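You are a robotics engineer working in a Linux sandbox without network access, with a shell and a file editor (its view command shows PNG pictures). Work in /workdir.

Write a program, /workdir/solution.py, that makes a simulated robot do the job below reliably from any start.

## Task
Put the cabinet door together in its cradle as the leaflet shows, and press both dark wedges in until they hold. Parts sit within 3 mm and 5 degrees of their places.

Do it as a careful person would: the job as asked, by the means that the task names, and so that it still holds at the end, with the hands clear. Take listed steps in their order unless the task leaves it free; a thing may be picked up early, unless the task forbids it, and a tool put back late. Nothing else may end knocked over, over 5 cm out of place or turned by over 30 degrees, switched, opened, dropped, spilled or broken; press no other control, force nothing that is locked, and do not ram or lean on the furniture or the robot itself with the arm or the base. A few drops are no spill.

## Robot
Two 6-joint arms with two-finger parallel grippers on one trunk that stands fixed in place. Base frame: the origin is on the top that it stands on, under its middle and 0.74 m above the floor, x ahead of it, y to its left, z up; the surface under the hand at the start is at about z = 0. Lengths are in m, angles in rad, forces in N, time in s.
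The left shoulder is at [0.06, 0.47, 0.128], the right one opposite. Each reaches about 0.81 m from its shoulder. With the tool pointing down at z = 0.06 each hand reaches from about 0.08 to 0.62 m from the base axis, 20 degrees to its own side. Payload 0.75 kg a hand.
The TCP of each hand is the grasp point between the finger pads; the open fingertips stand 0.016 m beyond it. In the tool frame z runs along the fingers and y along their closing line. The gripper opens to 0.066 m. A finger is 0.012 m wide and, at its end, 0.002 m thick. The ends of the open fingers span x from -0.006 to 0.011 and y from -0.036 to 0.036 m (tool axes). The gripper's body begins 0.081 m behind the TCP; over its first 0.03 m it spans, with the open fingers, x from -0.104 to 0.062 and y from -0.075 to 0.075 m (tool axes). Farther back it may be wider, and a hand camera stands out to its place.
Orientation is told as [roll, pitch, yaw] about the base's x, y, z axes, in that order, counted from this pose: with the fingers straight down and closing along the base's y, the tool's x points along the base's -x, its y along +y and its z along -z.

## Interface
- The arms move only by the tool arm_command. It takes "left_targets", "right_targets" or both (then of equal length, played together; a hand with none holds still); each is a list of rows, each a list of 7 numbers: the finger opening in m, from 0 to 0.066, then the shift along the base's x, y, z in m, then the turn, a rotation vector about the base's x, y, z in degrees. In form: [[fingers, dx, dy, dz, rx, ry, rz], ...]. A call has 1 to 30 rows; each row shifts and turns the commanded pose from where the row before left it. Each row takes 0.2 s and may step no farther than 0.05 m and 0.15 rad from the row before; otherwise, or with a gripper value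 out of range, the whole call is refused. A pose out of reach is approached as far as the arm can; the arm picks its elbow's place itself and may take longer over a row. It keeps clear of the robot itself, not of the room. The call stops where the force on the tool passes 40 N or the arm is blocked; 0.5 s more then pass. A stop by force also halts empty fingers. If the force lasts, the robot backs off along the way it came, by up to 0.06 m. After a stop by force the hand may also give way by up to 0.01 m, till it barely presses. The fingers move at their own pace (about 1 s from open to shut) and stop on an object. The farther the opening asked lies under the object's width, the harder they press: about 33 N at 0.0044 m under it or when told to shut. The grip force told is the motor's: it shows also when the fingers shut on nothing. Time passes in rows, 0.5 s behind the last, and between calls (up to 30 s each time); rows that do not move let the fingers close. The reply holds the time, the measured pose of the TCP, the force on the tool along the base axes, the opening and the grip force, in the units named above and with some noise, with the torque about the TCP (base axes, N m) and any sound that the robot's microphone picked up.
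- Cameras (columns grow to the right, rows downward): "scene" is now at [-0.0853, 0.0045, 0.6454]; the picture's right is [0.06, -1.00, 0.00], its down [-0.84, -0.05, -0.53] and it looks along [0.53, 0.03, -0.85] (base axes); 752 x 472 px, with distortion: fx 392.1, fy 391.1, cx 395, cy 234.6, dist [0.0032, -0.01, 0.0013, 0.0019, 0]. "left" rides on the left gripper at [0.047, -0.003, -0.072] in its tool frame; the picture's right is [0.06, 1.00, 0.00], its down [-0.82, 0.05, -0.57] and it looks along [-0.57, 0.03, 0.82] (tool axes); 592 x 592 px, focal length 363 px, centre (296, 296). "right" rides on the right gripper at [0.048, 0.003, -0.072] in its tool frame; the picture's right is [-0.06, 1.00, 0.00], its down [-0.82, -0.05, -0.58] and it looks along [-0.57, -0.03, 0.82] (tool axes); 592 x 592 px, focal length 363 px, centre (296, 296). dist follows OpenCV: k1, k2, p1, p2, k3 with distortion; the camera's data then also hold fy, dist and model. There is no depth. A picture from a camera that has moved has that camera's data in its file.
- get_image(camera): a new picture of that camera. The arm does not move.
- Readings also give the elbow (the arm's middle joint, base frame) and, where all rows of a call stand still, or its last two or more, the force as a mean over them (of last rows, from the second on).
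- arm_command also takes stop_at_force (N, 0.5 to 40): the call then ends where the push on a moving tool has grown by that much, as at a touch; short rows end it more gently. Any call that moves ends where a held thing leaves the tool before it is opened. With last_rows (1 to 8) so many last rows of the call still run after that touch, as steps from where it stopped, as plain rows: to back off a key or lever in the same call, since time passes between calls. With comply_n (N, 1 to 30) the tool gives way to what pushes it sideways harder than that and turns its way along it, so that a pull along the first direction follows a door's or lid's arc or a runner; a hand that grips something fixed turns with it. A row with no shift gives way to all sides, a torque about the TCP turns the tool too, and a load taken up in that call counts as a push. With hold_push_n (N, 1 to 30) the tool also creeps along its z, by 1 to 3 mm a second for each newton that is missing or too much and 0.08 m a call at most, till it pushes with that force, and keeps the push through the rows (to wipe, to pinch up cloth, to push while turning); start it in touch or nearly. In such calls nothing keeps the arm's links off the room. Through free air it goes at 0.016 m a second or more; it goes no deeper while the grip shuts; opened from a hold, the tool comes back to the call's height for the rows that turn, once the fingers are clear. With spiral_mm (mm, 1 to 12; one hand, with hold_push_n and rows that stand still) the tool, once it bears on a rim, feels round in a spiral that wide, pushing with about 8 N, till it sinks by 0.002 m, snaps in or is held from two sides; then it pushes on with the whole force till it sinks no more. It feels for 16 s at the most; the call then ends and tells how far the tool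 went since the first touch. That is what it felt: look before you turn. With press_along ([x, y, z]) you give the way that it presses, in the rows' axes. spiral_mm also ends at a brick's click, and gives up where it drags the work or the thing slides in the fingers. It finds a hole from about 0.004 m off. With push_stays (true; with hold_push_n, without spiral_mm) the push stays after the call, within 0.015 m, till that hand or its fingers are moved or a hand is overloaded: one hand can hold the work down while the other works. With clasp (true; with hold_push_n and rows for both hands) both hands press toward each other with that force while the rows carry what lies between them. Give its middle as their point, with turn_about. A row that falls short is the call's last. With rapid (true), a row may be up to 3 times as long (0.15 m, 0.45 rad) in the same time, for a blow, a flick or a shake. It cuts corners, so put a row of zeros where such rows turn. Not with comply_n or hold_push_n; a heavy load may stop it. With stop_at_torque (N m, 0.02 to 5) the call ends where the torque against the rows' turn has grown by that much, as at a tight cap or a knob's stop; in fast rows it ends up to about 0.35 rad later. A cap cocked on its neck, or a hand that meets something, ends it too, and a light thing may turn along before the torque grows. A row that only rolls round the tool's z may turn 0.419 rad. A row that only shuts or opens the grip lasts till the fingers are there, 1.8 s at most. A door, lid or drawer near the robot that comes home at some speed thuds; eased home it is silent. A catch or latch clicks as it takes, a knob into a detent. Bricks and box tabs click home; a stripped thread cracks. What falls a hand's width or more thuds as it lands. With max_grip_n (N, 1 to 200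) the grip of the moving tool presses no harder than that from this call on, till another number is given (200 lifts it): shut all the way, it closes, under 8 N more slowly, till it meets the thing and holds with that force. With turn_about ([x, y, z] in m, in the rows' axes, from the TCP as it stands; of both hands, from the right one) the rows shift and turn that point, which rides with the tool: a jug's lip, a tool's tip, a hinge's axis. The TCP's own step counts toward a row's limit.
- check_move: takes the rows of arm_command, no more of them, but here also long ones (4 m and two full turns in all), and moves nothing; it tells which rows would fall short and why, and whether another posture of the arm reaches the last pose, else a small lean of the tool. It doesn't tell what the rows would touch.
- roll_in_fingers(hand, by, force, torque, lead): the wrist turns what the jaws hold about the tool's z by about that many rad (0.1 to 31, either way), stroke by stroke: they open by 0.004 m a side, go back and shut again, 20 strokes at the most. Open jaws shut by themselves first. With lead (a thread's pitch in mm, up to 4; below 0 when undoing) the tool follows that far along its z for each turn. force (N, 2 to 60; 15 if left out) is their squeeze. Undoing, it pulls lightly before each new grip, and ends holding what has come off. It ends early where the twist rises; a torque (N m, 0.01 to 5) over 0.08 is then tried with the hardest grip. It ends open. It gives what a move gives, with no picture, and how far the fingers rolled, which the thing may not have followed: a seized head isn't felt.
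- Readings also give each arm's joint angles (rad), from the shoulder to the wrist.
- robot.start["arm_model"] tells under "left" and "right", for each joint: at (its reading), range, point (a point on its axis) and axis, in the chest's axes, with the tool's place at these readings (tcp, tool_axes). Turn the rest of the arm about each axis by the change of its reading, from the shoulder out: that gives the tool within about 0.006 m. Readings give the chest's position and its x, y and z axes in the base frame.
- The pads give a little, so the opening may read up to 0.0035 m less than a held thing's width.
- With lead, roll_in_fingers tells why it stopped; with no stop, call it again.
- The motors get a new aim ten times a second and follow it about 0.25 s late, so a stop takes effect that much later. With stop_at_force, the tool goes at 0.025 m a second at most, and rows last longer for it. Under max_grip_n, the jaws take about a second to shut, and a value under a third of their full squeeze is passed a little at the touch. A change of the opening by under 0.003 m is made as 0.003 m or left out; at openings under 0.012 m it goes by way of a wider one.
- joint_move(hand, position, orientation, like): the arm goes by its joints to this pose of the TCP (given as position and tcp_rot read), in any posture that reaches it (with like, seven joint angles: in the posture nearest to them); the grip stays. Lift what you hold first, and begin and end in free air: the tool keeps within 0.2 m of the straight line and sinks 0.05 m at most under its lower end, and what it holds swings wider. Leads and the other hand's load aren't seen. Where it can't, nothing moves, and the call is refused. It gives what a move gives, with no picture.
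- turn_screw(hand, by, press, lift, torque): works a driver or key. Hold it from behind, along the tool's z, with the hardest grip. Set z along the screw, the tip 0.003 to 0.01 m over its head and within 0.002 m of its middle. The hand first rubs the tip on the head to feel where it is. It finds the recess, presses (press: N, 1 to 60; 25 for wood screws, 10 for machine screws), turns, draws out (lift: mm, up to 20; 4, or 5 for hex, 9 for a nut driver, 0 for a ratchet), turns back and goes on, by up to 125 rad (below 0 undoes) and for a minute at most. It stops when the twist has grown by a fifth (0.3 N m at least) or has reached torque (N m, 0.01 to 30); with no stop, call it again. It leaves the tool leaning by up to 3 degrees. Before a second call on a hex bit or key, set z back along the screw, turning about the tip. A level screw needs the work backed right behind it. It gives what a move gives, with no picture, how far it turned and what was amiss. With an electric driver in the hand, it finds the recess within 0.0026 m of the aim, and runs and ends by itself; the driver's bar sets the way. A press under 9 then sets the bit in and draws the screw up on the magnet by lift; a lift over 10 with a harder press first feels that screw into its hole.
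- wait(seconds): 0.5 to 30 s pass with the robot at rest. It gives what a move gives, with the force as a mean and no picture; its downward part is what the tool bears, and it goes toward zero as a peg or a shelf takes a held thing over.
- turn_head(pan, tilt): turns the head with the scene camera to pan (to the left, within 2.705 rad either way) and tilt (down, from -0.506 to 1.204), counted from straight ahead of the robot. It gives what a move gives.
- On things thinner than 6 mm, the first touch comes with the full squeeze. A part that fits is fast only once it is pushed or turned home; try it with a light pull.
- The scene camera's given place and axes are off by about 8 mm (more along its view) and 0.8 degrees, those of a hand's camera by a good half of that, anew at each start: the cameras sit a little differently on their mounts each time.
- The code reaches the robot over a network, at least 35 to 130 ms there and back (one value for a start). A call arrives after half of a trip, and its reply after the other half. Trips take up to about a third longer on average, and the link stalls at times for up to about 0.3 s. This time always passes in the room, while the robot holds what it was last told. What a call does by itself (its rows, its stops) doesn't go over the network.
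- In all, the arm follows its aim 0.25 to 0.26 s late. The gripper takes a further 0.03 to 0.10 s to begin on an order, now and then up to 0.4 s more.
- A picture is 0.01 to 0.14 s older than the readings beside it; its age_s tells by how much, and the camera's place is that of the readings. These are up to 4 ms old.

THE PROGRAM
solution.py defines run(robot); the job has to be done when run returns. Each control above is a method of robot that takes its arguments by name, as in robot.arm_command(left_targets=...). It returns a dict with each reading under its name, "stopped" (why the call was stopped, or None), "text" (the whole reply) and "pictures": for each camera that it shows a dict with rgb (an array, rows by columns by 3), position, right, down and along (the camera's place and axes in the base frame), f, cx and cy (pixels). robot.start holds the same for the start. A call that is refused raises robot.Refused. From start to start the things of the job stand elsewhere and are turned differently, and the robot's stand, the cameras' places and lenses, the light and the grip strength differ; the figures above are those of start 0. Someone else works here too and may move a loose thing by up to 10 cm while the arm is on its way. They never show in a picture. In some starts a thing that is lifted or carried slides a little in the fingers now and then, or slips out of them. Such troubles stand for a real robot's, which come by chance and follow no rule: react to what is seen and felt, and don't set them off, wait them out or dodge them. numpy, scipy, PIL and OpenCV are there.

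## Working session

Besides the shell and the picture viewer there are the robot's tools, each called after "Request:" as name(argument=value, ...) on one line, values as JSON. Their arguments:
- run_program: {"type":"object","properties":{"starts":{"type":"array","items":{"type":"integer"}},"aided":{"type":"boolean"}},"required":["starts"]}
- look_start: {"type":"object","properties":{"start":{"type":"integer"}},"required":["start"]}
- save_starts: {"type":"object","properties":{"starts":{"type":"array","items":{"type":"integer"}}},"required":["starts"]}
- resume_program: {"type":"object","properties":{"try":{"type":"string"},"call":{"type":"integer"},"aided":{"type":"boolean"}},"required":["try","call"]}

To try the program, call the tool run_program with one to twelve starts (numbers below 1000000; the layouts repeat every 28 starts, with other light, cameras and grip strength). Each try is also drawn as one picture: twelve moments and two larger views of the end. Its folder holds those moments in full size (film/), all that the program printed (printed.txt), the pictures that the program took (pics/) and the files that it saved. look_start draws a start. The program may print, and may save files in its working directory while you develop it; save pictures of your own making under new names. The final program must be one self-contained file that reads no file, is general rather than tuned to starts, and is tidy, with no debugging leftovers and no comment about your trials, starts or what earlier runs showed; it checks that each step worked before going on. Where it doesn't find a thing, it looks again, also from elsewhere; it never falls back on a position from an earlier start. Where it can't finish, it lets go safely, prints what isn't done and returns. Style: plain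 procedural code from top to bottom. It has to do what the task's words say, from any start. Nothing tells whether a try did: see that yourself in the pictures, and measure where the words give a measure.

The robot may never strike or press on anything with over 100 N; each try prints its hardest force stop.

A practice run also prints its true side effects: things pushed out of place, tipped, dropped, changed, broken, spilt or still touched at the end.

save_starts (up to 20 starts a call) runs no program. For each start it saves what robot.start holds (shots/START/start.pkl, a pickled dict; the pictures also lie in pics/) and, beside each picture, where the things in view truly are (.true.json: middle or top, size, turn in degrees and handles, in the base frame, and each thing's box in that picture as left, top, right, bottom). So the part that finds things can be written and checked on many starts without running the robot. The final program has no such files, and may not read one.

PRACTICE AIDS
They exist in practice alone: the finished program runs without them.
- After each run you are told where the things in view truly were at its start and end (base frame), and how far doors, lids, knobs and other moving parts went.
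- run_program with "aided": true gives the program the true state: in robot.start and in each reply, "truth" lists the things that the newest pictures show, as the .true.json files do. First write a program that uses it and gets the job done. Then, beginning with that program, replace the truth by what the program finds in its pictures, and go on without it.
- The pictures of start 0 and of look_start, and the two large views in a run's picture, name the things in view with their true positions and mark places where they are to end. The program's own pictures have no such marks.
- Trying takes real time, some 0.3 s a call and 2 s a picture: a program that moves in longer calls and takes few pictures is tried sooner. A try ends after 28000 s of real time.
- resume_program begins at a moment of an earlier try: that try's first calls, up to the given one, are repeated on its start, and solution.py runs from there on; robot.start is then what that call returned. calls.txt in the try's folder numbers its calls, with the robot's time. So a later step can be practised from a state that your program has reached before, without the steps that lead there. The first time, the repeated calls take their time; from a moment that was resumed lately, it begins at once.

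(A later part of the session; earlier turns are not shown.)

View /workdir/runs/033_start177/film.png

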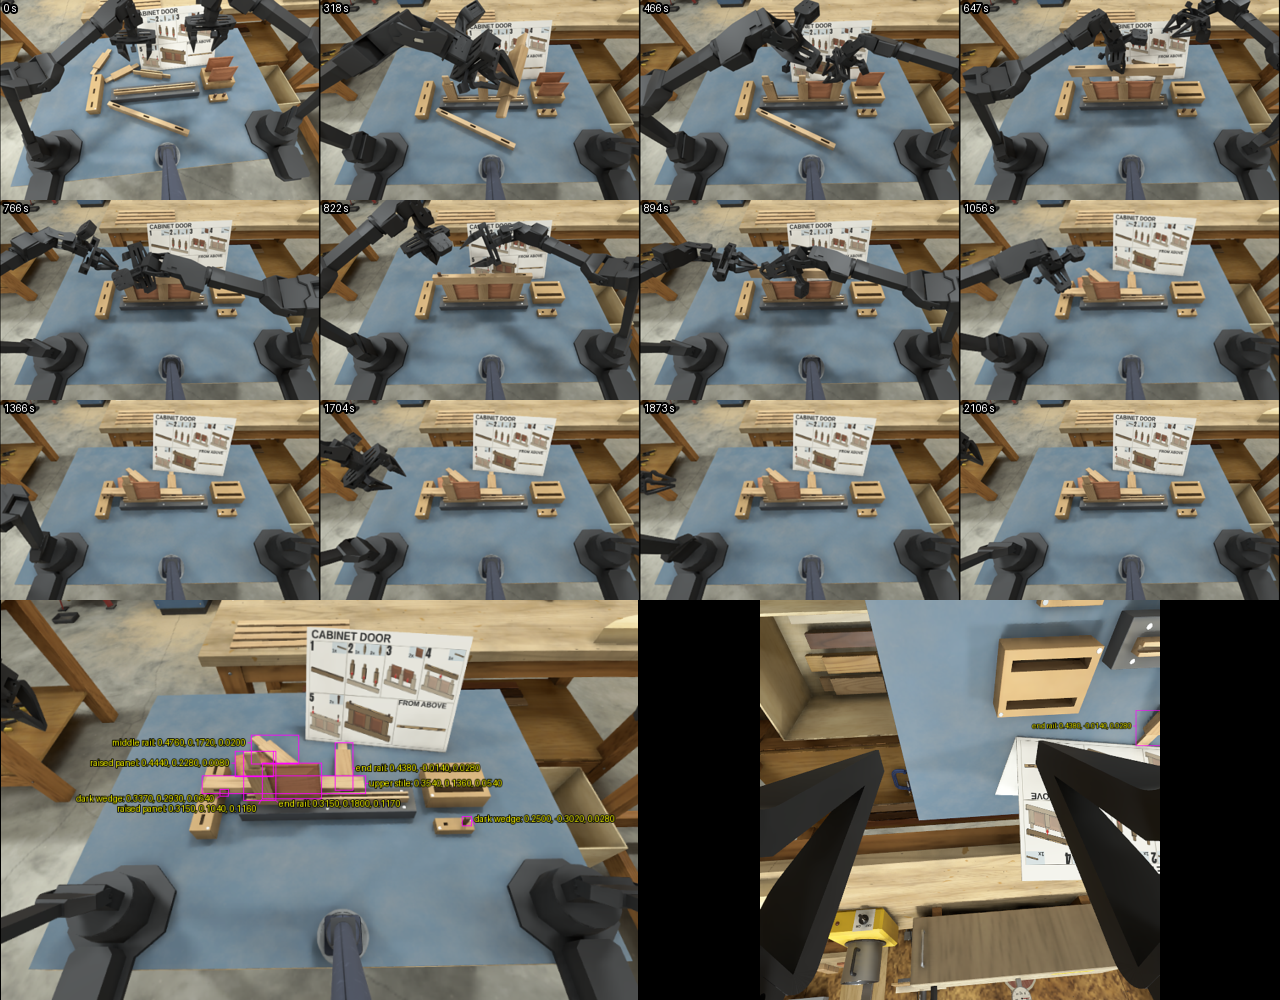

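```bash
cd /workdir/runs/033_start177; ls; ls pics | wc -l; ls pics | grep png | sed -n 100,230p | tr '\n' ' '; grep get_image calls.txt | awk '{printf "%s@%s ",$1,$2}' | cut -c900-2600
```

```text
calls.txt
film
film.png
pics
printed.txt
solution.py
610
1378_left.png 1382_left.png 1385_scene.png 1388_left.png 1393_right.png 1399_left.png 1404_left.png 1408_left.png 1413_left.png 1419_left.png 1424_right.png 1429_left.png 142_right.png 1434_left.png 1438_right.png 1444_left.png 144_left.png 1450_left.png 1457_left.png 1463_left.png 1468_left.png 146_scene.png 153_right.png 154_scene.png 166_right.png 167_scene.png 171_left.png 172_right.png 173_scene.png 184_scene.png 189_scene.png 190_left.png 204_scene.png 205_left.png 209_scene.png 213_scene.png 221_right.png 223_left.png 225_scene.png 230_right.png 231_scene.png 240_right.png 241_scene.png 245_left.png 246_right.png 247_scene.png 256_scene.png 260_scene.png 261_left.png 273_scene.png 274_left.png 279_scene.png 284_scene.png 288_left.png 289_scene.png 295_right.png 308_scene.png 309_right.png 319_left.png 321_right.png 323_scene.png 330_left.png 331_scene.png 341_left.png 342_scene.png 346_left.png 347_right.png 348_scene.png 356_scene.png 362_scene.png 363_right.png 376_scene.png 377_right.png 386_left.png 388_right.png 390_scene.png 397_left.png 398_scene.png 402_left.png 403_scene.png 411_left.png 412_scene.png 426_left.png 427_scene.png 431_left.png 432_right.png 433_scene.png 441_scene.png 447_scene.png 448_right.png 461_scene.png 462_right.png 469_right.png 470_scene.png 479_left.png 493_scene.png 494_left.png 510_right.png 512_left.png 514_scene.png 521_right.png 522_scene.png 526_right.png 527_scene.png 534_right.png 535_scene.png 547_right.png 548_scene.png 555_left.png 556_right.png 557_scene.png 566_scene.png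 573_scene.png 574_left.png 587_scene.png 588_left.png 596_right.png 598_left.png 600_scene.png 606_right.png 607_scene.png 617_right.png 618_scene.png 622_left.png 623_right.png 624_scene.png 631_scene.png 636_scene.png 637_right.png 650_scene.png 651_right.png 0@483.3 421@483.4 434@497.2 435@497.4 442@506.0 443@506.1 451@517.6 465@531.2 466@531.4 481@552.6 483@553.9 485@555.1 492@562.0 493@562.2 497@565.9 498@566.1 505@573.0 506@573.3 518@584.8 519@585.0 526@592.2 527@592.5 528@592.7 537@603.8 544@612.1 545@612.3 558@625.5 559@625.7 567@638.0 569@639.3 571@640.4 577@646.3 578@646.5 588@655.9 589@656.2 593@660.9 594@661.0 595@661.3 602@669.3 607@680.9 608@681.1 621@693.7 622@693.8 631@705.7 633@707.0 635@708.3 642@714.5 643@714.7 649@720.0 650@720.2 655@725.3 656@725.5 657@725.7 664@740.7 665@740.9 676@751.5 677@751.7 687@763.6 689@764.9 691@766.1 698@772.6 699@772.8 705@781.3 706@781.5 710@785.2 711@785.5 717@791.9 718@792.1 719@792.3 730@806.2 732@807.5 733@807.7 748@821.6 749@821.9 750@822.0 756@829.6 761@838.9 762@839.1 775@851.8 776@852.0 784@860.5 786@861.7 788@863.0 795@875.4 797@876.7 799@878.0 807@891.6 809@892.9 811@894.2 819@908.9 821@910.1 823@911.4 832@951.2 837@956.8 843@963.5 848@972.3 852@981.2 857@991.8 863@1003.6 868@1014.4 874@1027.0 881@1042.1 887@1055.6 893@1068.1 899@1082.1 905@1101.0 911@1114.1 916@1125.6 920@1135.2 923@1137.9 927@1142.4 933@1150.1 938@1159.6 942@1168.6 947@1181.1 951@1190.4 956@1201.4 963@1214.7 970@1227.8 976@1239.9 982@1251.3 987@1263.0 991@1273.9 995@1283.3 1000@1293.3 1004@1297.5 1007@1300.6 1012@1307.3 1017@1316.4 1022@1324.2 1028@1334.0 1034@1345.1 1039@1355.1 1044@1366.2 1049@1377.3 1053@1386.8 1057@1395.1 1063@1406.1 1070@1419.5 1077@1436.1 1083@1448.0 1086@1450.9 1090@1455.7 1096@1463.3 1102@1473.2 1107@1483.3 1112@1493.3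 1118@1504.5 1124@1515.8 1130@1531.2 1136@1542.2 1141@1552.3 1146@1562.8 1151@1573.4 1157@1586.6 1164@1602.2 1170@1613.9 1174@1617.8 1177@1621.3 1182@1627.5 1187@
```

```bash
cd /workdir; ls; ls runs | tail -15; cat runs/033_start177/printed.txt; wc -l src/*.py
```

```text
dev
pics
runs
shots
solution.py
src
start0
v
030_start154
031_start154
032_start27
033_start166
033_start167
033_start168
033_start169
033_start170
033_start171
033_start172
033_start173
033_start174
033_start175
033_start176
033_start177
Trouble: the wedge stands askew.
Trouble: the wedge can't be made out in the hand.
Trouble: the wedge can't be made out in the hand.
Trouble: the wedge can't be made out in the hand.
Trouble: the wedge can't be made out in the hand.
Trouble: the wedge slipped out of the hand.
Trouble: the wedge can't be found.
Trouble: the wedge can't be found.
Trouble: the wedge can't be found.
Trouble: the wedge can't be found.
Trouble: the wedge can't be found.
Trouble: the wedge can't be found.
Trouble: the wedge can't be found.
Not done: rail 2, panel 1, upper stile, wedge 1, wedge 2.
    82 src/a_base.py
   107 src/b_kin.py
   166 src/c_shapes.py
   423 src/d_see.py
   195 src/e_plan.py
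   388 src/f_move.py
   227 src/g_find.py
   576 src/h_carry.py
   417 src/i_job.py
  2581 total
```

```bash
cd /workdir; cat src/i_job.py
```

```text
# ---------------------------------------------------------------- putting parts in

def plan_put(job, arm):
    """The best seat for the part as it is held now, or None."""
    kind = job["things"][arm["held"]]["kind"]
    flips = np.array(SYMMETRIES[kind])
    plans = []
    for seat in seats_for(job, kind):
        index, joints, cost = seat_holds(job, arm, arm["held"], seat, flips @ inverse(arm["grip"]), arm["width"])
        plans += [{"cost": cost[k], "seat": seat, "flip": flips[index[k]], "joints": joints[k]}
                  for k in range(len(index))]
    return min(plans, key=lambda plan: plan["cost"] + 3 * length(plan["seat"][:3, 3] - SHOULDER[arm["hand"]])
               * (kind == "wedge"), default=None)


def watch(job, arm, name, frame, points, keep_off, earlier=()):
    """Takes the free hand to where its camera best adds to the scene camera and earlier views in placing a part."""
    body, others, marks = (SHAPES[job["things"][name]["kind"]], frame), bodies_of(job, name), jig_points(job)
    scene = {**job["scene lens"], "pose": job["scene"][0], "robot": arm_bodies(job["arms"][OTHER[arm["hand"]]])}
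    known = np.linalg.inv(spread_of(0.003, 0.03)) + sum(sharpness(view, body, others) for view in (scene, *earlier)) / 4
    points = apply(frame, points)
    carries = np.array([carried_to(frame[:3, 3], point)[:3] for point in points])

    def liking(view, joints):
        doubt = carries @ np.linalg.inv(known + sharpness(view, body, others)) @ np.swapaxes(carries, 1, 2)
        blur = np.einsum("nii,i->", doubt, [1, 1, 0.2]) / len(points) + 0.0002 ** 2
        return 0.5 * showing(view, marks, bodies_of(job)).mean() - 0.6 * np.log(blur)

    around = np.vstack([points + offset for offset in job["rng"].normal(size=(16, 3)) * [0.006, 0.008, 0.006]])
    for near in 0.4 * np.ptp(around, axis=0).max() + np.array([0.13, 0.22, 0.33]):
        views = look_at(job, arm, around + [0, 0, 0.012], (near, near + 0.11), liking, [name], keep_off)
        if views:
            break
    return views


def tips_of(thing):
    """How far each of the part's leading points is from its place in the door, along the seat's axes."""
    tips = np.array(FITS[thing["kind"]]["tips"])
    return apply(inverse(thing["seat"]) @ thing["pose"], tips) - tips


def height_of(thing):
    return tips_of(thing)[:, 2]


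def astray(thing):
    return np.abs(tips_of(thing)[:, :2]).max()


def line_up(job, arm, watcher, rim):
    """Brings the held part's leading points just over a rim that they have to pass."""
    thing = job["things"][arm["held"]]
    fit = FITS[thing["kind"]]
    for _ in range(4):
        if hand_room(job, arm, fit["release"], arm["width"]) < -0.001:
            raise RuntimeError(f"the {thing['kind']} has turned too far in the hand")
        settle(job, arm, thing["seat"] @ shift(z=rim + 0.004) @ inverse(arm["grip"]),
               apply(arm["grip"], fit["tips"]), (1, 1, 0.3))
        before = tips_of(thing)
        measure_held(job, arm, pictures(job, watcher["hand"], "scene"))
        if np.abs(before - tips_of(thing)).max() < 0.001:
            return


def wiggle(job, arm, thing, height, radius):
    """Moves the part round in small circles while it bears lightly on what has stopped it."""
    twist = radius / PITCH if thing["kind"] == "upper stile" else 0
    circles = [shift(radius * np.cos(angle) * (not twist or angle < 7), radius * np.sin(angle), height)
               @ turn(z=twist * np.cos(angle) * (angle > 7)) for angle in np.arange(17) * np.pi / 4]
    follow(job, arm, thing["seat"] @ np.array([*circles, shift(z=height)]) @ inverse(arm["grip"]))


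def lower(job, arm, thing, stop, radius):
    """Lowers the lined-up part to this height. Where it catches or is turned aside, it ends after a wiggle."""
    fit = FITS[thing["kind"]]
    height, stalls = height_of(thing).mean(), 0
    while height > stop + 0.001 and stalls < 3:
        near_rim = any(-0.006 < height - rim < 0.012 for rim in fit["rims"])
        aim = max(height - (0.005 if near_rim else 0.01), stop - 0.002)
        edge_toward(job, arm, thing["seat"] @ shift(z=aim) @ inverse(arm["grip"]), apply(arm["grip"], fit["tips"]),
                    (1, 1, 0.7), False)
        if height - height_of(thing).mean() < 0.3 * (height - aim) or astray(thing) > 0.004:
            if height > stop + 0.003:
                return wiggle(job, arm, thing, max(aim, height - 0.007), radius)
            stalls += 1
        height = height_of(thing).mean()


def pass_rim(job, arm, watcher, rim):
    """Takes a panel just past a rim. A corner that catches turns it in the hand; then it is lifted and set aside."""
    thing = job["things"][arm["held"]]
    for _ in range(5):
        lower(job, arm, thing, rim - 0.004, 0.0017)
        measure_held(job, arm, pictures(job, watcher["hand"], "scene"))
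        heights = height_of(thing)
        if heights.max() < rim - 0.001:
            return True
        line_up(job, arm, watcher, max(rim, heights.max()))
        arm["grip"] = arm["grip"] @ shift(y=np.clip(0.3 * (heights[1] - heights[0]), -0.0008, 0.0008))
    return False


def ease_in(job, arm, watcher):
    """Lowers the part to where it is checked, and looks at it after each catch. Gives True if it is in its slot."""
    thing = job["things"][arm["held"]]
    check, rims = FITS[thing["kind"]]["check"], FITS[thing["kind"]]["rims"]
    if thing["kind"] == "panel" and not all(pass_rim(job, arm, watcher, rim) for rim in rims[:2]):
        return False
    for radius in (0.0017, 0.0023, 0.0029, 0.0029, 0.0017):
        lower(job, arm, thing, check, radius)
        measure_held(job, arm, pictures(job, watcher["hand"], "scene"))
        if length(difference(thing["pose"], thing["seat"])[3:]) > 0.12 or astray(thing) > 0.008:
            break
        if height_of(thing).max() < check + 0.005:
            return True
        if height_of(thing).min() > rims[0] - 0.0015:
            line_up(job, arm, watcher, rims[0])
    return False


def hand_room(job, arm, height, opening):
    """The clearance that the arm would have with its part at this height over the seat."""
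    tool = job["things"][arm["held"]]["seat"] @ shift(z=height) @ inverse(arm["grip"])
    joints = postures(arm["hand"], tool, arm["errors"])[int(arm["joints"][4] < 0)]
    return room_for(arm, joints, bodies_of(job, arm["held"]), opening)[0] if np.isfinite(joints).all() else -1


def lowest_free(job, arm):
    """How low the held part can be taken before the hand comes too near the door."""
    height = FITS[job["things"][arm["held"]]["kind"]]["release"]
    while height > 0.005 and hand_room(job, arm, height - 0.002, arm["width"] + SLACK) > 0.003:
        height -= 0.002
    return height


def draw_out(job, arm):
    """Lifts the held part straight up if it stands in the door."""
    thing = job["things"][arm["held"]]
    corners = np.vstack(SHAPES[thing["kind"]]["solids"])
    for seat in seats_for(job, thing["kind"]):
        height = apply(thing["pose"], corners)[:, 2].min() - apply(seat, corners)[:, 2].min()
        rise = FITS[thing["kind"]]["rims"][0] + HOVER - height
        if length(thing["pose"][:2, 3] - seat[:2, 3]) < 0.02 and 0.008 < rise < 0.2:
            steer(job, arm, shift(z=rise) @ tool_of(arm))


def put(job, arm, plan):
    """Lines the held part up over its seat, lowers it in and lets go."""
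    name, watcher = arm["held"], job["arms"][OTHER[arm["hand"]]]
    thing, seat = job["things"][name], plan["seat"]
    fit = FITS[thing["kind"]]
    arm["grip"] = arm["grip"] @ plan["flip"]
    thing["seat"] = seat
    park(job, watcher)
    travel(job, arm, plan["joints"][-1])
    swept, views = [body for at in plan["joints"] for body in arm_bodies(arm, at)], []
    for _ in range(3):
        planned = thing["pose"]
        views = watch(job, watcher, name, planned, fit["tips"], swept, views)
        measure_held(job, arm, pictures(job, arm["hand"]), views + pictures(job, "scene"))
        check_unmoved(thing, planned, inverse(arm["grip"]), 2)
        line_up(job, arm, watcher, fit["rims"][0])
        if ease_in(job, arm, watcher):
            break
        draw_out(job, arm)
    else:
        arm["failed"].append(seat @ shift(z=fit["release"]) @ inverse(arm["grip"]))
        raise RuntimeError(f"the {thing['kind']} doesn't go in")
    thing["pose"] = seat @ shift(z=height_of(thing).mean())
    arm["grip"] = inverse(tool_of(arm)) @ thing["pose"]
    lower(job, arm, thing, lowest_free(job, arm), 0.0012)
    arm["held"] = None
    thing.update(state="placed", pushes=0, puts=thing["puts"] + 1, pose=seat @ shift(z=height_of(thing).mean() / 2))
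    set_fingers(job, arm, widest(arm, plan["joints"][:2], arm["width"], bodies_of(job, name)))
    back_off(job, arm)
    check_placed(job, name, pictures(job, *HANDS, "scene"))


def check_placed(job, name, views):
    """Measures how high a part stands in the door. One that has left its slot counts as loose again."""
    thing = job["things"][name]
    thing["pose"] = thing["seat"] @ shift(z=max(height_of(thing).mean(), 0))
    doubt = own_spread(thing["seat"], np.array([0.0005, 0.0007, 0.003]), np.array([0.015, 0.005, 0.005]))
    if refit(job, name, [[view for view in views if view.get("fitted")]], doubt) < 1:
        thing["misses"] += 1
        lose(job, name)
    if not in_slot(thing):
        thing["state"] = "loose"
        raise RuntimeError(f"the {thing['kind']} stands askew")


def push_home(job, name):
    """Presses on the top of a placed part, on the side that stands higher, with the shut fingertips."""
    thing = job["things"][name]
    fit = FITS[thing["kind"]]
    side = np.sign(fit["tips"][height_of(thing).argmax()][1])
    top = np.r_[0, fit["push"][0] * side, SHAPES[thing["kind"]]["high"][2]]
    thing["pushes"] += 1
    plan = cheapest(touches(job, name, pose(thing["seat"][:3, :3], apply(thing["pose"], top)), np.zeros(3), STEEP))
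    if not plan:
        raise RuntimeError(f"the {thing['kind']} can't be reached from above")
    arm, watcher = plan["arm"], job["arms"][OTHER[plan["arm"]["hand"]]]
    park(job, watcher)
    set_fingers(job, arm, 0)
    travel(job, arm, plan["joints"][0])
    swept = [body for at in plan["joints"] for body in arm_bodies(arm, at)]
    views = watch(job, watcher, name, thing["pose"], [top], swept)
    check_placed(job, name, views + pictures(job, arm["hand"], "scene"))
    touch, snaps = pose(thing["seat"][:3, :3], apply(thing["pose"], top)) @ plan["tool"], job["snaps"]
    try:
        feel_down(job, arm, touch, height_of(thing).max() + 0.003)
        for share in (0.5, 0.7, 0.9, 1, 1, 0.3):
            if thing["kind"] == "wedge" and job["snaps"] == snaps:
                top[1] -= 0.0008        # it only snaps fast if its head doesn't lean outward
            press(job, arm, thing["seat"] @ shift(*top) @ plan["tool"], fit["push"][1] * share)
    finally:
        thing["fast"] |= job["snaps"] > snaps
        steer(job, arm, shift(z=BACK_OFF) @ touch)
    thing["pose"] = shift(z=-height_of(thing).mean() / 2) @ thing["pose"]
    check_placed(job, name, pictures(job, *HANDS, "scene"))


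def seated(thing):
    """Whether the part is down in its seat, and a wedge also has snapped fast."""
    if thing["state"] != "placed" or thing["kind"] == "wedge":
        return thing["state"] == "placed" and thing["fast"] and height_of(thing).max() < 0.0035
    return height_of(thing).mean() < 0.0025 and height_of(thing).max() < 0.0035


# ---------------------------------------------------------------- the job

STEPS = [["rail 1", "rail 2", "rail 3"], ["panel 1", "panel 2"], ["upper stile"], ["wedge 1", "wedge 2"]]
PUSHES = 2              # on a part that stands proud, before it is taken out and put in anew
ROUNDS = 70             # of work on the door, of which about 22 are needed if nothing goes wrong


def lying_on(job, name):
    """The loose things that would be lifted along with this one."""
    thing = job["things"][name]
    points = apply(thing["pose"], SHAPES[thing["kind"]]["points"])
    lifted = np.vstack([points + [0, 0, lift] for lift in (0.008, 0.02, 0.035)])
    return [other for other, loose in job["things"].items()
            if other != name and loose["state"] == "loose" and loose["pose"][2, 3] > thing["pose"][2, 3] - 0.005
            and loose["kind"] in RAILS and within(SHAPES["rail"], apply(inverse(loose["pose"]), lifted), -0.002).any()]


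def hemmed_in(job, name):
    """Whether the growing door would keep the hands from taking this part well."""
    thing = job["things"][name]
    tools, widths, costs = GRASPS[thing["kind"]]
    around, least = bodies_of(job, *(other for other in LOOSE if other != "leaflet")), []
    for bodies in (around, around + door_to_come(job, thing["kind"])):
        found = [holds(arm, thing["pose"] @ tools, widths + SLACK, lift_for(thing), bodies)
                 for arm in job["arms"].values()]
        least.append(min((cost + costs[index]).min(initial=9) for index, _, cost in found))
    return least[1] > least[0] + 0.4


def in_the_way(job):
    """Whether the upper stile should be moved aside now, before the door grows beside it."""
    stile = job["things"]["upper stile"]
    return stile["moves"] < 2 and not lying_on(job, "upper stile") and hemmed_in(job, "upper stile")


def take_one(job, names):
    """Picks up one of the named parts: the uppermost first, and before others one that the door would hem in."""
    things = job["things"]
    order = sorted(names, key=lambda name: 0.01 * things[name]["misses"] + len(lying_on(job, name))
                   - things[name]["pose"][2, 3] - 0.03 * (things[name]["kind"] in RAILS and hemmed_in(job, name)))
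    for name in order:
        if things[name]["kind"] == "wedge" and things[name]["tumbled"]:
            read_taper(job, name)
        lying = things[name]["pose"][2, 3] < 0.025
        plan = not (lying and things[name]["misses"] > 2) and plan_pick(job, name)
        if plan:
            return pick(job, name, plan)
        plan = things[name]["kind"] == "wedge" and plan_tweeze(job, name)
        if plan:
            pick(job, name, plan)
            things[name]["tumbled"] = True
            return set_down(job, plan["arm"])
        plan = things[name]["misses"] < 5 and plan_scoop(job, name)
        if plan:
            return scoop(job, name, plan)
    drag(job, min(order, key=lambda name: things[name]["moves"] // 2))


def deliver(job, arm):
    """Puts the held part into the door, after handing it over where this hold won't do."""
    name, thing = arm["held"], job["things"][arm["held"]]
    thing["tries"] += 1
    if thing["tries"] > 7:
        let_go(job, arm)
    draw_out(job, arm)
    if thing["tries"] > 4:
        thing.update(kind=LOOSE.get(name, thing["kind"]), tumbled=True)
        return set_down(job, arm)
    if thing["kind"] == "rail" or (thing["kind"] == "upper stile" and thing["tumbled"]):
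        read_grooves(job, arm)
    for _ in range(5):
        taker = job["arms"][OTHER[arm["hand"]]]
        plan = plan_put(job, arm)
        if plan and plan["cost"] < HAND_OVER:
            return put(job, arm, plan)
        better = plan_hand_over(job, arm, good_grasps(job, taker, name))
        if plan and not better:
            return put(job, arm, plan)
        if not better and thing["kind"] != "wedge":
            better = plan_hand_over(job, arm, GRASPS[thing["kind"]])
        if not better:
            break
        hand_over(job, arm, better)
        arm = taker
    set_down(job, arm)
    raise RuntimeError(f"no hold was found with which the {thing['kind']} can be put in")


def plan_relay(job, name, waiting):
    """How to take a wedge on from its slot to the other one, where the next wedge would be hard to bring."""
    thing = job["things"][name]
    if thing["kind"] != "wedge" or thing["pushes"] or not waiting:
        return None
    taken, free, stock = (frame[:3, 3] for frame in (thing["seat"], seats_for(job, "wedge")[0],
                                                     job["things"][waiting[0]]["pose"]))
    if length(free - stock) < length(taken - stock):
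        return None
    onward = plan_pick(job, name, hands=[min(HANDS, key=lambda hand: length(SHOULDER[hand] - free))])
    direct = plan_pick(job, waiting[0])
    return onward if onward and not (direct and direct["cost"] < onward["cost"] + 0.4) else None


def unfinished(thing):
    """Whether there is still something to be tried with this part."""
    tried_all = thing["state"] == "placed" and thing["pushes"] >= PUSHES and (thing["puts"] >= 4 or thing["fast"])
    return not seated(thing) and not tried_all


def build_door(job):
    """Does the next thing toward the finished door. Gives True once there is nothing more to do."""
    things = job["things"]
    holder = next((arm for arm in job["arms"].values() if arm["held"]), None)
    if not holder and any(thing["state"] == "lost" for thing in things.values()):
        check_loose(job)
    step = next((names for names in STEPS if any(unfinished(things[name]) for name in names)), [])
    proud = [name for name in step if things[name]["state"] == "placed" and unfinished(things[name])]
    waiting = [name for name in step if things[name]["state"] != "placed"]
    if holder and holder["held"] not in step:
        set_down(job, holder)
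    elif holder:
        deliver(job, holder)
    elif proud and things[proud[0]]["pushes"] >= PUSHES:
        things[proud[0]]["state"] = "loose"
    elif proud:
        relay = plan_relay(job, proud[0], waiting)
        if relay:
            park(job, job["arms"][OTHER[relay["arm"]["hand"]]])
            pick(job, proud[0], relay)
        else:
            push_home(job, proud[0])
    elif waiting:
        if check_loose(job):
            return False
        aside = things["upper stile"]["state"] == "loose" and "upper stile" not in step and in_the_way(job)
        plan = aside and plan_pick(job, "upper stile", onward=False)
        if plan:
            pick(job, "upper stile", plan)
        else:
            take_one(job, waiting)
    return not (holder or step) and not check_loose(job)


def clear_hands(job):
    for arm in job["arms"].values():
        if arm["held"]:
            draw_out(job, arm)
            set_down(job, arm)
    for arm in job["arms"].values():
        park(job, arm)
    return True


def recover(job):
    """Opens fingers that have shut on something by chance, and measures a held part anew after a knock."""
    for arm in job["arms"].values():
        if not arm["held"] and arm["opening"] == 0 and arm["width"] > 0.003:
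            set_fingers(job, arm, arm["width"] + 0.012)
        if arm.pop("knocked", False) and arm["held"]:
            measure_held(job, arm, *singly(job, "scene", arm["hand"]))


def persist(job, step, most):
    """Repeats a step until it tells that its work is done. Gives up if one trouble comes again and again."""
    troubles = []
    for _ in range(most):
        try:
            recover(job)
            if step(job):
                return True
            troubles = []
        except RuntimeError as trouble:
            print(f"Trouble: {trouble}.")
            troubles.append(str(trouble))
            if troubles[-7:].count(troubles[-1]) == 7:
                break
    return False


def run(robot):
    job = begin(robot)
    if persist(job, find_jig, 3) and persist(job, survey, 3):
        persist(job, build_door, ROUNDS)
    clear = persist(job, clear_hands, 5)
    missing = [name for name in sum(STEPS, []) if name not in job["things"] or not seated(job["things"][name])]
    print(f"Not done: {', '.join(missing)}." if missing else "The door is together and both wedges hold.")
    if not clear:
        print("Not done: taking the hands clear.")
```

```bash
cd /workdir; sed -n 680,840p runs/033_start177/calls.txt | cut -c1-170; ls runs/033_start177/pics | grep png | tail -150 | tr '\n' ' '
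```

```text
680 755.9 s joint_move
681 756.9 s arm_command
682 758.1 s arm_command
683 759.9 s joint_move
684 761.2 s joint_move
685 762.5 s joint_move
686 763.5 s wait
687 763.6 s get_image
688 764.8 s wait
689 764.9 s get_image
690 766.1 s wait
691 766.1 s get_image
692 767.6 s arm_command
693 768.6 s arm_command
694 769.5 s arm_command
695 770.5 s arm_command
696 771.5 s arm_command
697 772.6 s wait
698 772.6 s get_image
699 772.8 s get_image
700 774.1 s arm_command
701 775.0 s arm_command
702 776.0 s arm_command
703 780.2 s arm_command
704 781.3 s wait
705 781.3 s get_image
706 781.5 s get_image
707 783.1 s arm_command
708 784.1 s arm_command
709 785.1 s wait
710 785.2 s get_image
711 785.5 s get_image
712 787.0 s arm_command
713 788.0 s arm_command
714 789.1 s arm_command
715 790.7 s arm_command
716 791.8 s wait
717 791.9 s get_image
718 792.1 s get_image
719 792.3 s get_image
720 794.5 s joint_move
721 795.8 s joint_move
722 797.0 s joint_move
723 798.2 s arm_command
724 799.3 s joint_move
725 800.6 s joint_move
726 801.9 s joint_move
727 803.6 s joint_move
728 805.1 s joint_move
729 806.1 s wait
730 806.2 s get_image
731 807.4 s wait
732 807.5 s get_image
733 807.7 s get_image
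734 809.6 s arm_command
735 810.6 s arm_command
736 811.5 s arm_command
737 812.3 s arm_command
738 813.1 s arm_command
739 813.9 s arm_command
740 814.9 s arm_command
741 815.6 s arm_command
742 816.4 s arm_command
743 817.2 s arm_command
744 818.0 s arm_command
745 818.9 s arm_command
746 820.5 s arm_command
747 821.6 s wait
748 821.6 s get_image
749 821.9 s get_image
750 822.0 s get_image
751 824.2 s joint_move
752 825.5 s joint_move
753 827.0 s joint_move
754 828.5 s joint_move
755 829.5 s wait
756 829.6 s get_image
757 834.9 s arm_command
758 836.3 s joint_move
759 837.8 s joint_move
760 838.8 s wait
761 838.9 s get_image
762 839.1 s get_image
763 840.4 s arm_command
764 841.4 s arm_command
765 842.4 s arm_command
766 843.1 s arm_command
767 843.9 s arm_command
768 844.9 s arm_command
769 845.9 s arm_command
770 846.8 s arm_command
771 848.0 s arm_command
772 849.1 s wait
773 850.6 s arm_command
774 851.7 s wait
775 851.8 s get_image
776 852.0 s get_image
777 852.9 s arm_command
778 853.9 s arm_command
779 854.8 s joint_move
780 855.8 s arm_command
781 857.9 s joint_move
782 859.4 s joint_move
783 860.4 s wait
784 860.5 s get_image
785 861.6 s wait
786 861.7 s get_image
787 862.9 s wait
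788 863.0 s get_image
789 868.2 s joint_move
790 869.7 s joint_move
791 871.6 s joint_move
792 873.0 s joint_move
793 874.3 s joint_move
794 875.3 s wait
795 875.4 s get_image
796 876.6 s wait
797 876.7 s get_image
798 877.9 s wait
799 878.0 s get_image
800 883.1 s joint_move
801 884.5 s joint_move
802 885.8 s joint_move
803 887.7 s joint_move
804 889.1 s joint_move
805 890.5 s joint_move
806 891.5 s wait
807 891.6 s get_image
808 892.8 s wait
809 892.9 s get_image
810 894.1 s wait
811 894.2 s get_image
812 900.6 s joint_move
813 902.0 s joint_move
814 903.4 s joint_move
815 905.3 s joint_move
816 906.5 s joint_move
817 907.8 s joint_move
818 908.8 s wait
819 908.9 s get_image
820 910.0 s wait
821 910.1 s get_image
822 911.3 s wait
823 911.4 s get_image
824 942.6 s joint_move
825 943.8 s joint_move
826 945.0 s joint_move
827 946.1 s arm_command
828 947.2 s joint_move
829 947.9 s joint_move
830 950.0 s joint_move
831 951.1 s wait
832 951.2 s get_image
833 952.8 s arm_command
834 954.3 s joint_move
835 955.6 s joint_move
836 956.7 s wait
837 956.8 s get_image
838 958.3 s joint_move
839 959.6 s joint_move
840 961.1 s joint_move
308_scene.png 309_right.png 319_left.png 321_right.png 323_scene.png 330_left.png 331_scene.png 341_left.png 342_scene.png 346_left.png 347_right.png 348_scene.png 356_scene.png 362_scene.png 363_right.png 376_scene.png 377_right.png 386_left.png 388_right.png 390_scene.png 397_left.png 398_scene.png 402_left.png 403_scene.png 411_left.png 412_scene.png 426_left.png 427_scene.png 431_left.png 432_right.png 433_scene.png 441_scene.png 447_scene.png 448_right.png 461_scene.png 462_right.png 469_right.png 470_scene.png 479_left.png 493_scene.png 494_left.png 510_right.png 512_left.png 514_scene.png 521_right.png 522_scene.png 526_right.png 527_scene.png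 534_right.png 535_scene.png 547_right.png 548_scene.png 555_left.png 556_right.png 557_scene.png 566_scene.png 573_scene.png 574_left.png 587_scene.png 588_left.png 596_right.png 598_left.png 600_scene.png 606_right.png 607_scene.png 617_right.png 618_scene.png 622_left.png 623_right.png 624_scene.png 631_scene.png 636_scene.png 637_right.png 650_scene.png 651_right.png 660_left.png 662_right.png 664_scene.png 671_left.png 672_scene.png 678_left.png 679_scene.png 684_left.png 685_right.png 686_scene.png 693_scene.png 694_left.png 705_scene.png 706_left.png 716_right.png 718_left.png 720_scene.png 727_right.png 728_scene.png 734_right.png 735_scene.png 739_right.png 740_scene.png 746_left.png 747_right.png 748_scene.png 759_right.png 761_left.png 762_scene.png 777_left.png 778_right.png 779_scene.png 785_scene.png 790_scene.png 791_left.png 804_scene.png 805_left.png 813_right.png 815_left.png 817_scene.png 824_right.png 826_left.png 828_scene.png 836_right.png 838_left.png 840_scene.png 848_right.png 850_left.png 852_scene.png 861_scene.png 866_left.png 872_right.png 877_left.png 881_left.png 886_right.png 893_left.png 898_left.png 904_left.png 911_left.png 918_left.png 924_left.png 930_left.png 936_left.png 943_left.png 948_left.png 952_left.png 955_scene.png 959_left.png 965_right.png 970_left.png 974_left.png 979_left.png 983_left.png 989_left.png 996_left.png 
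```

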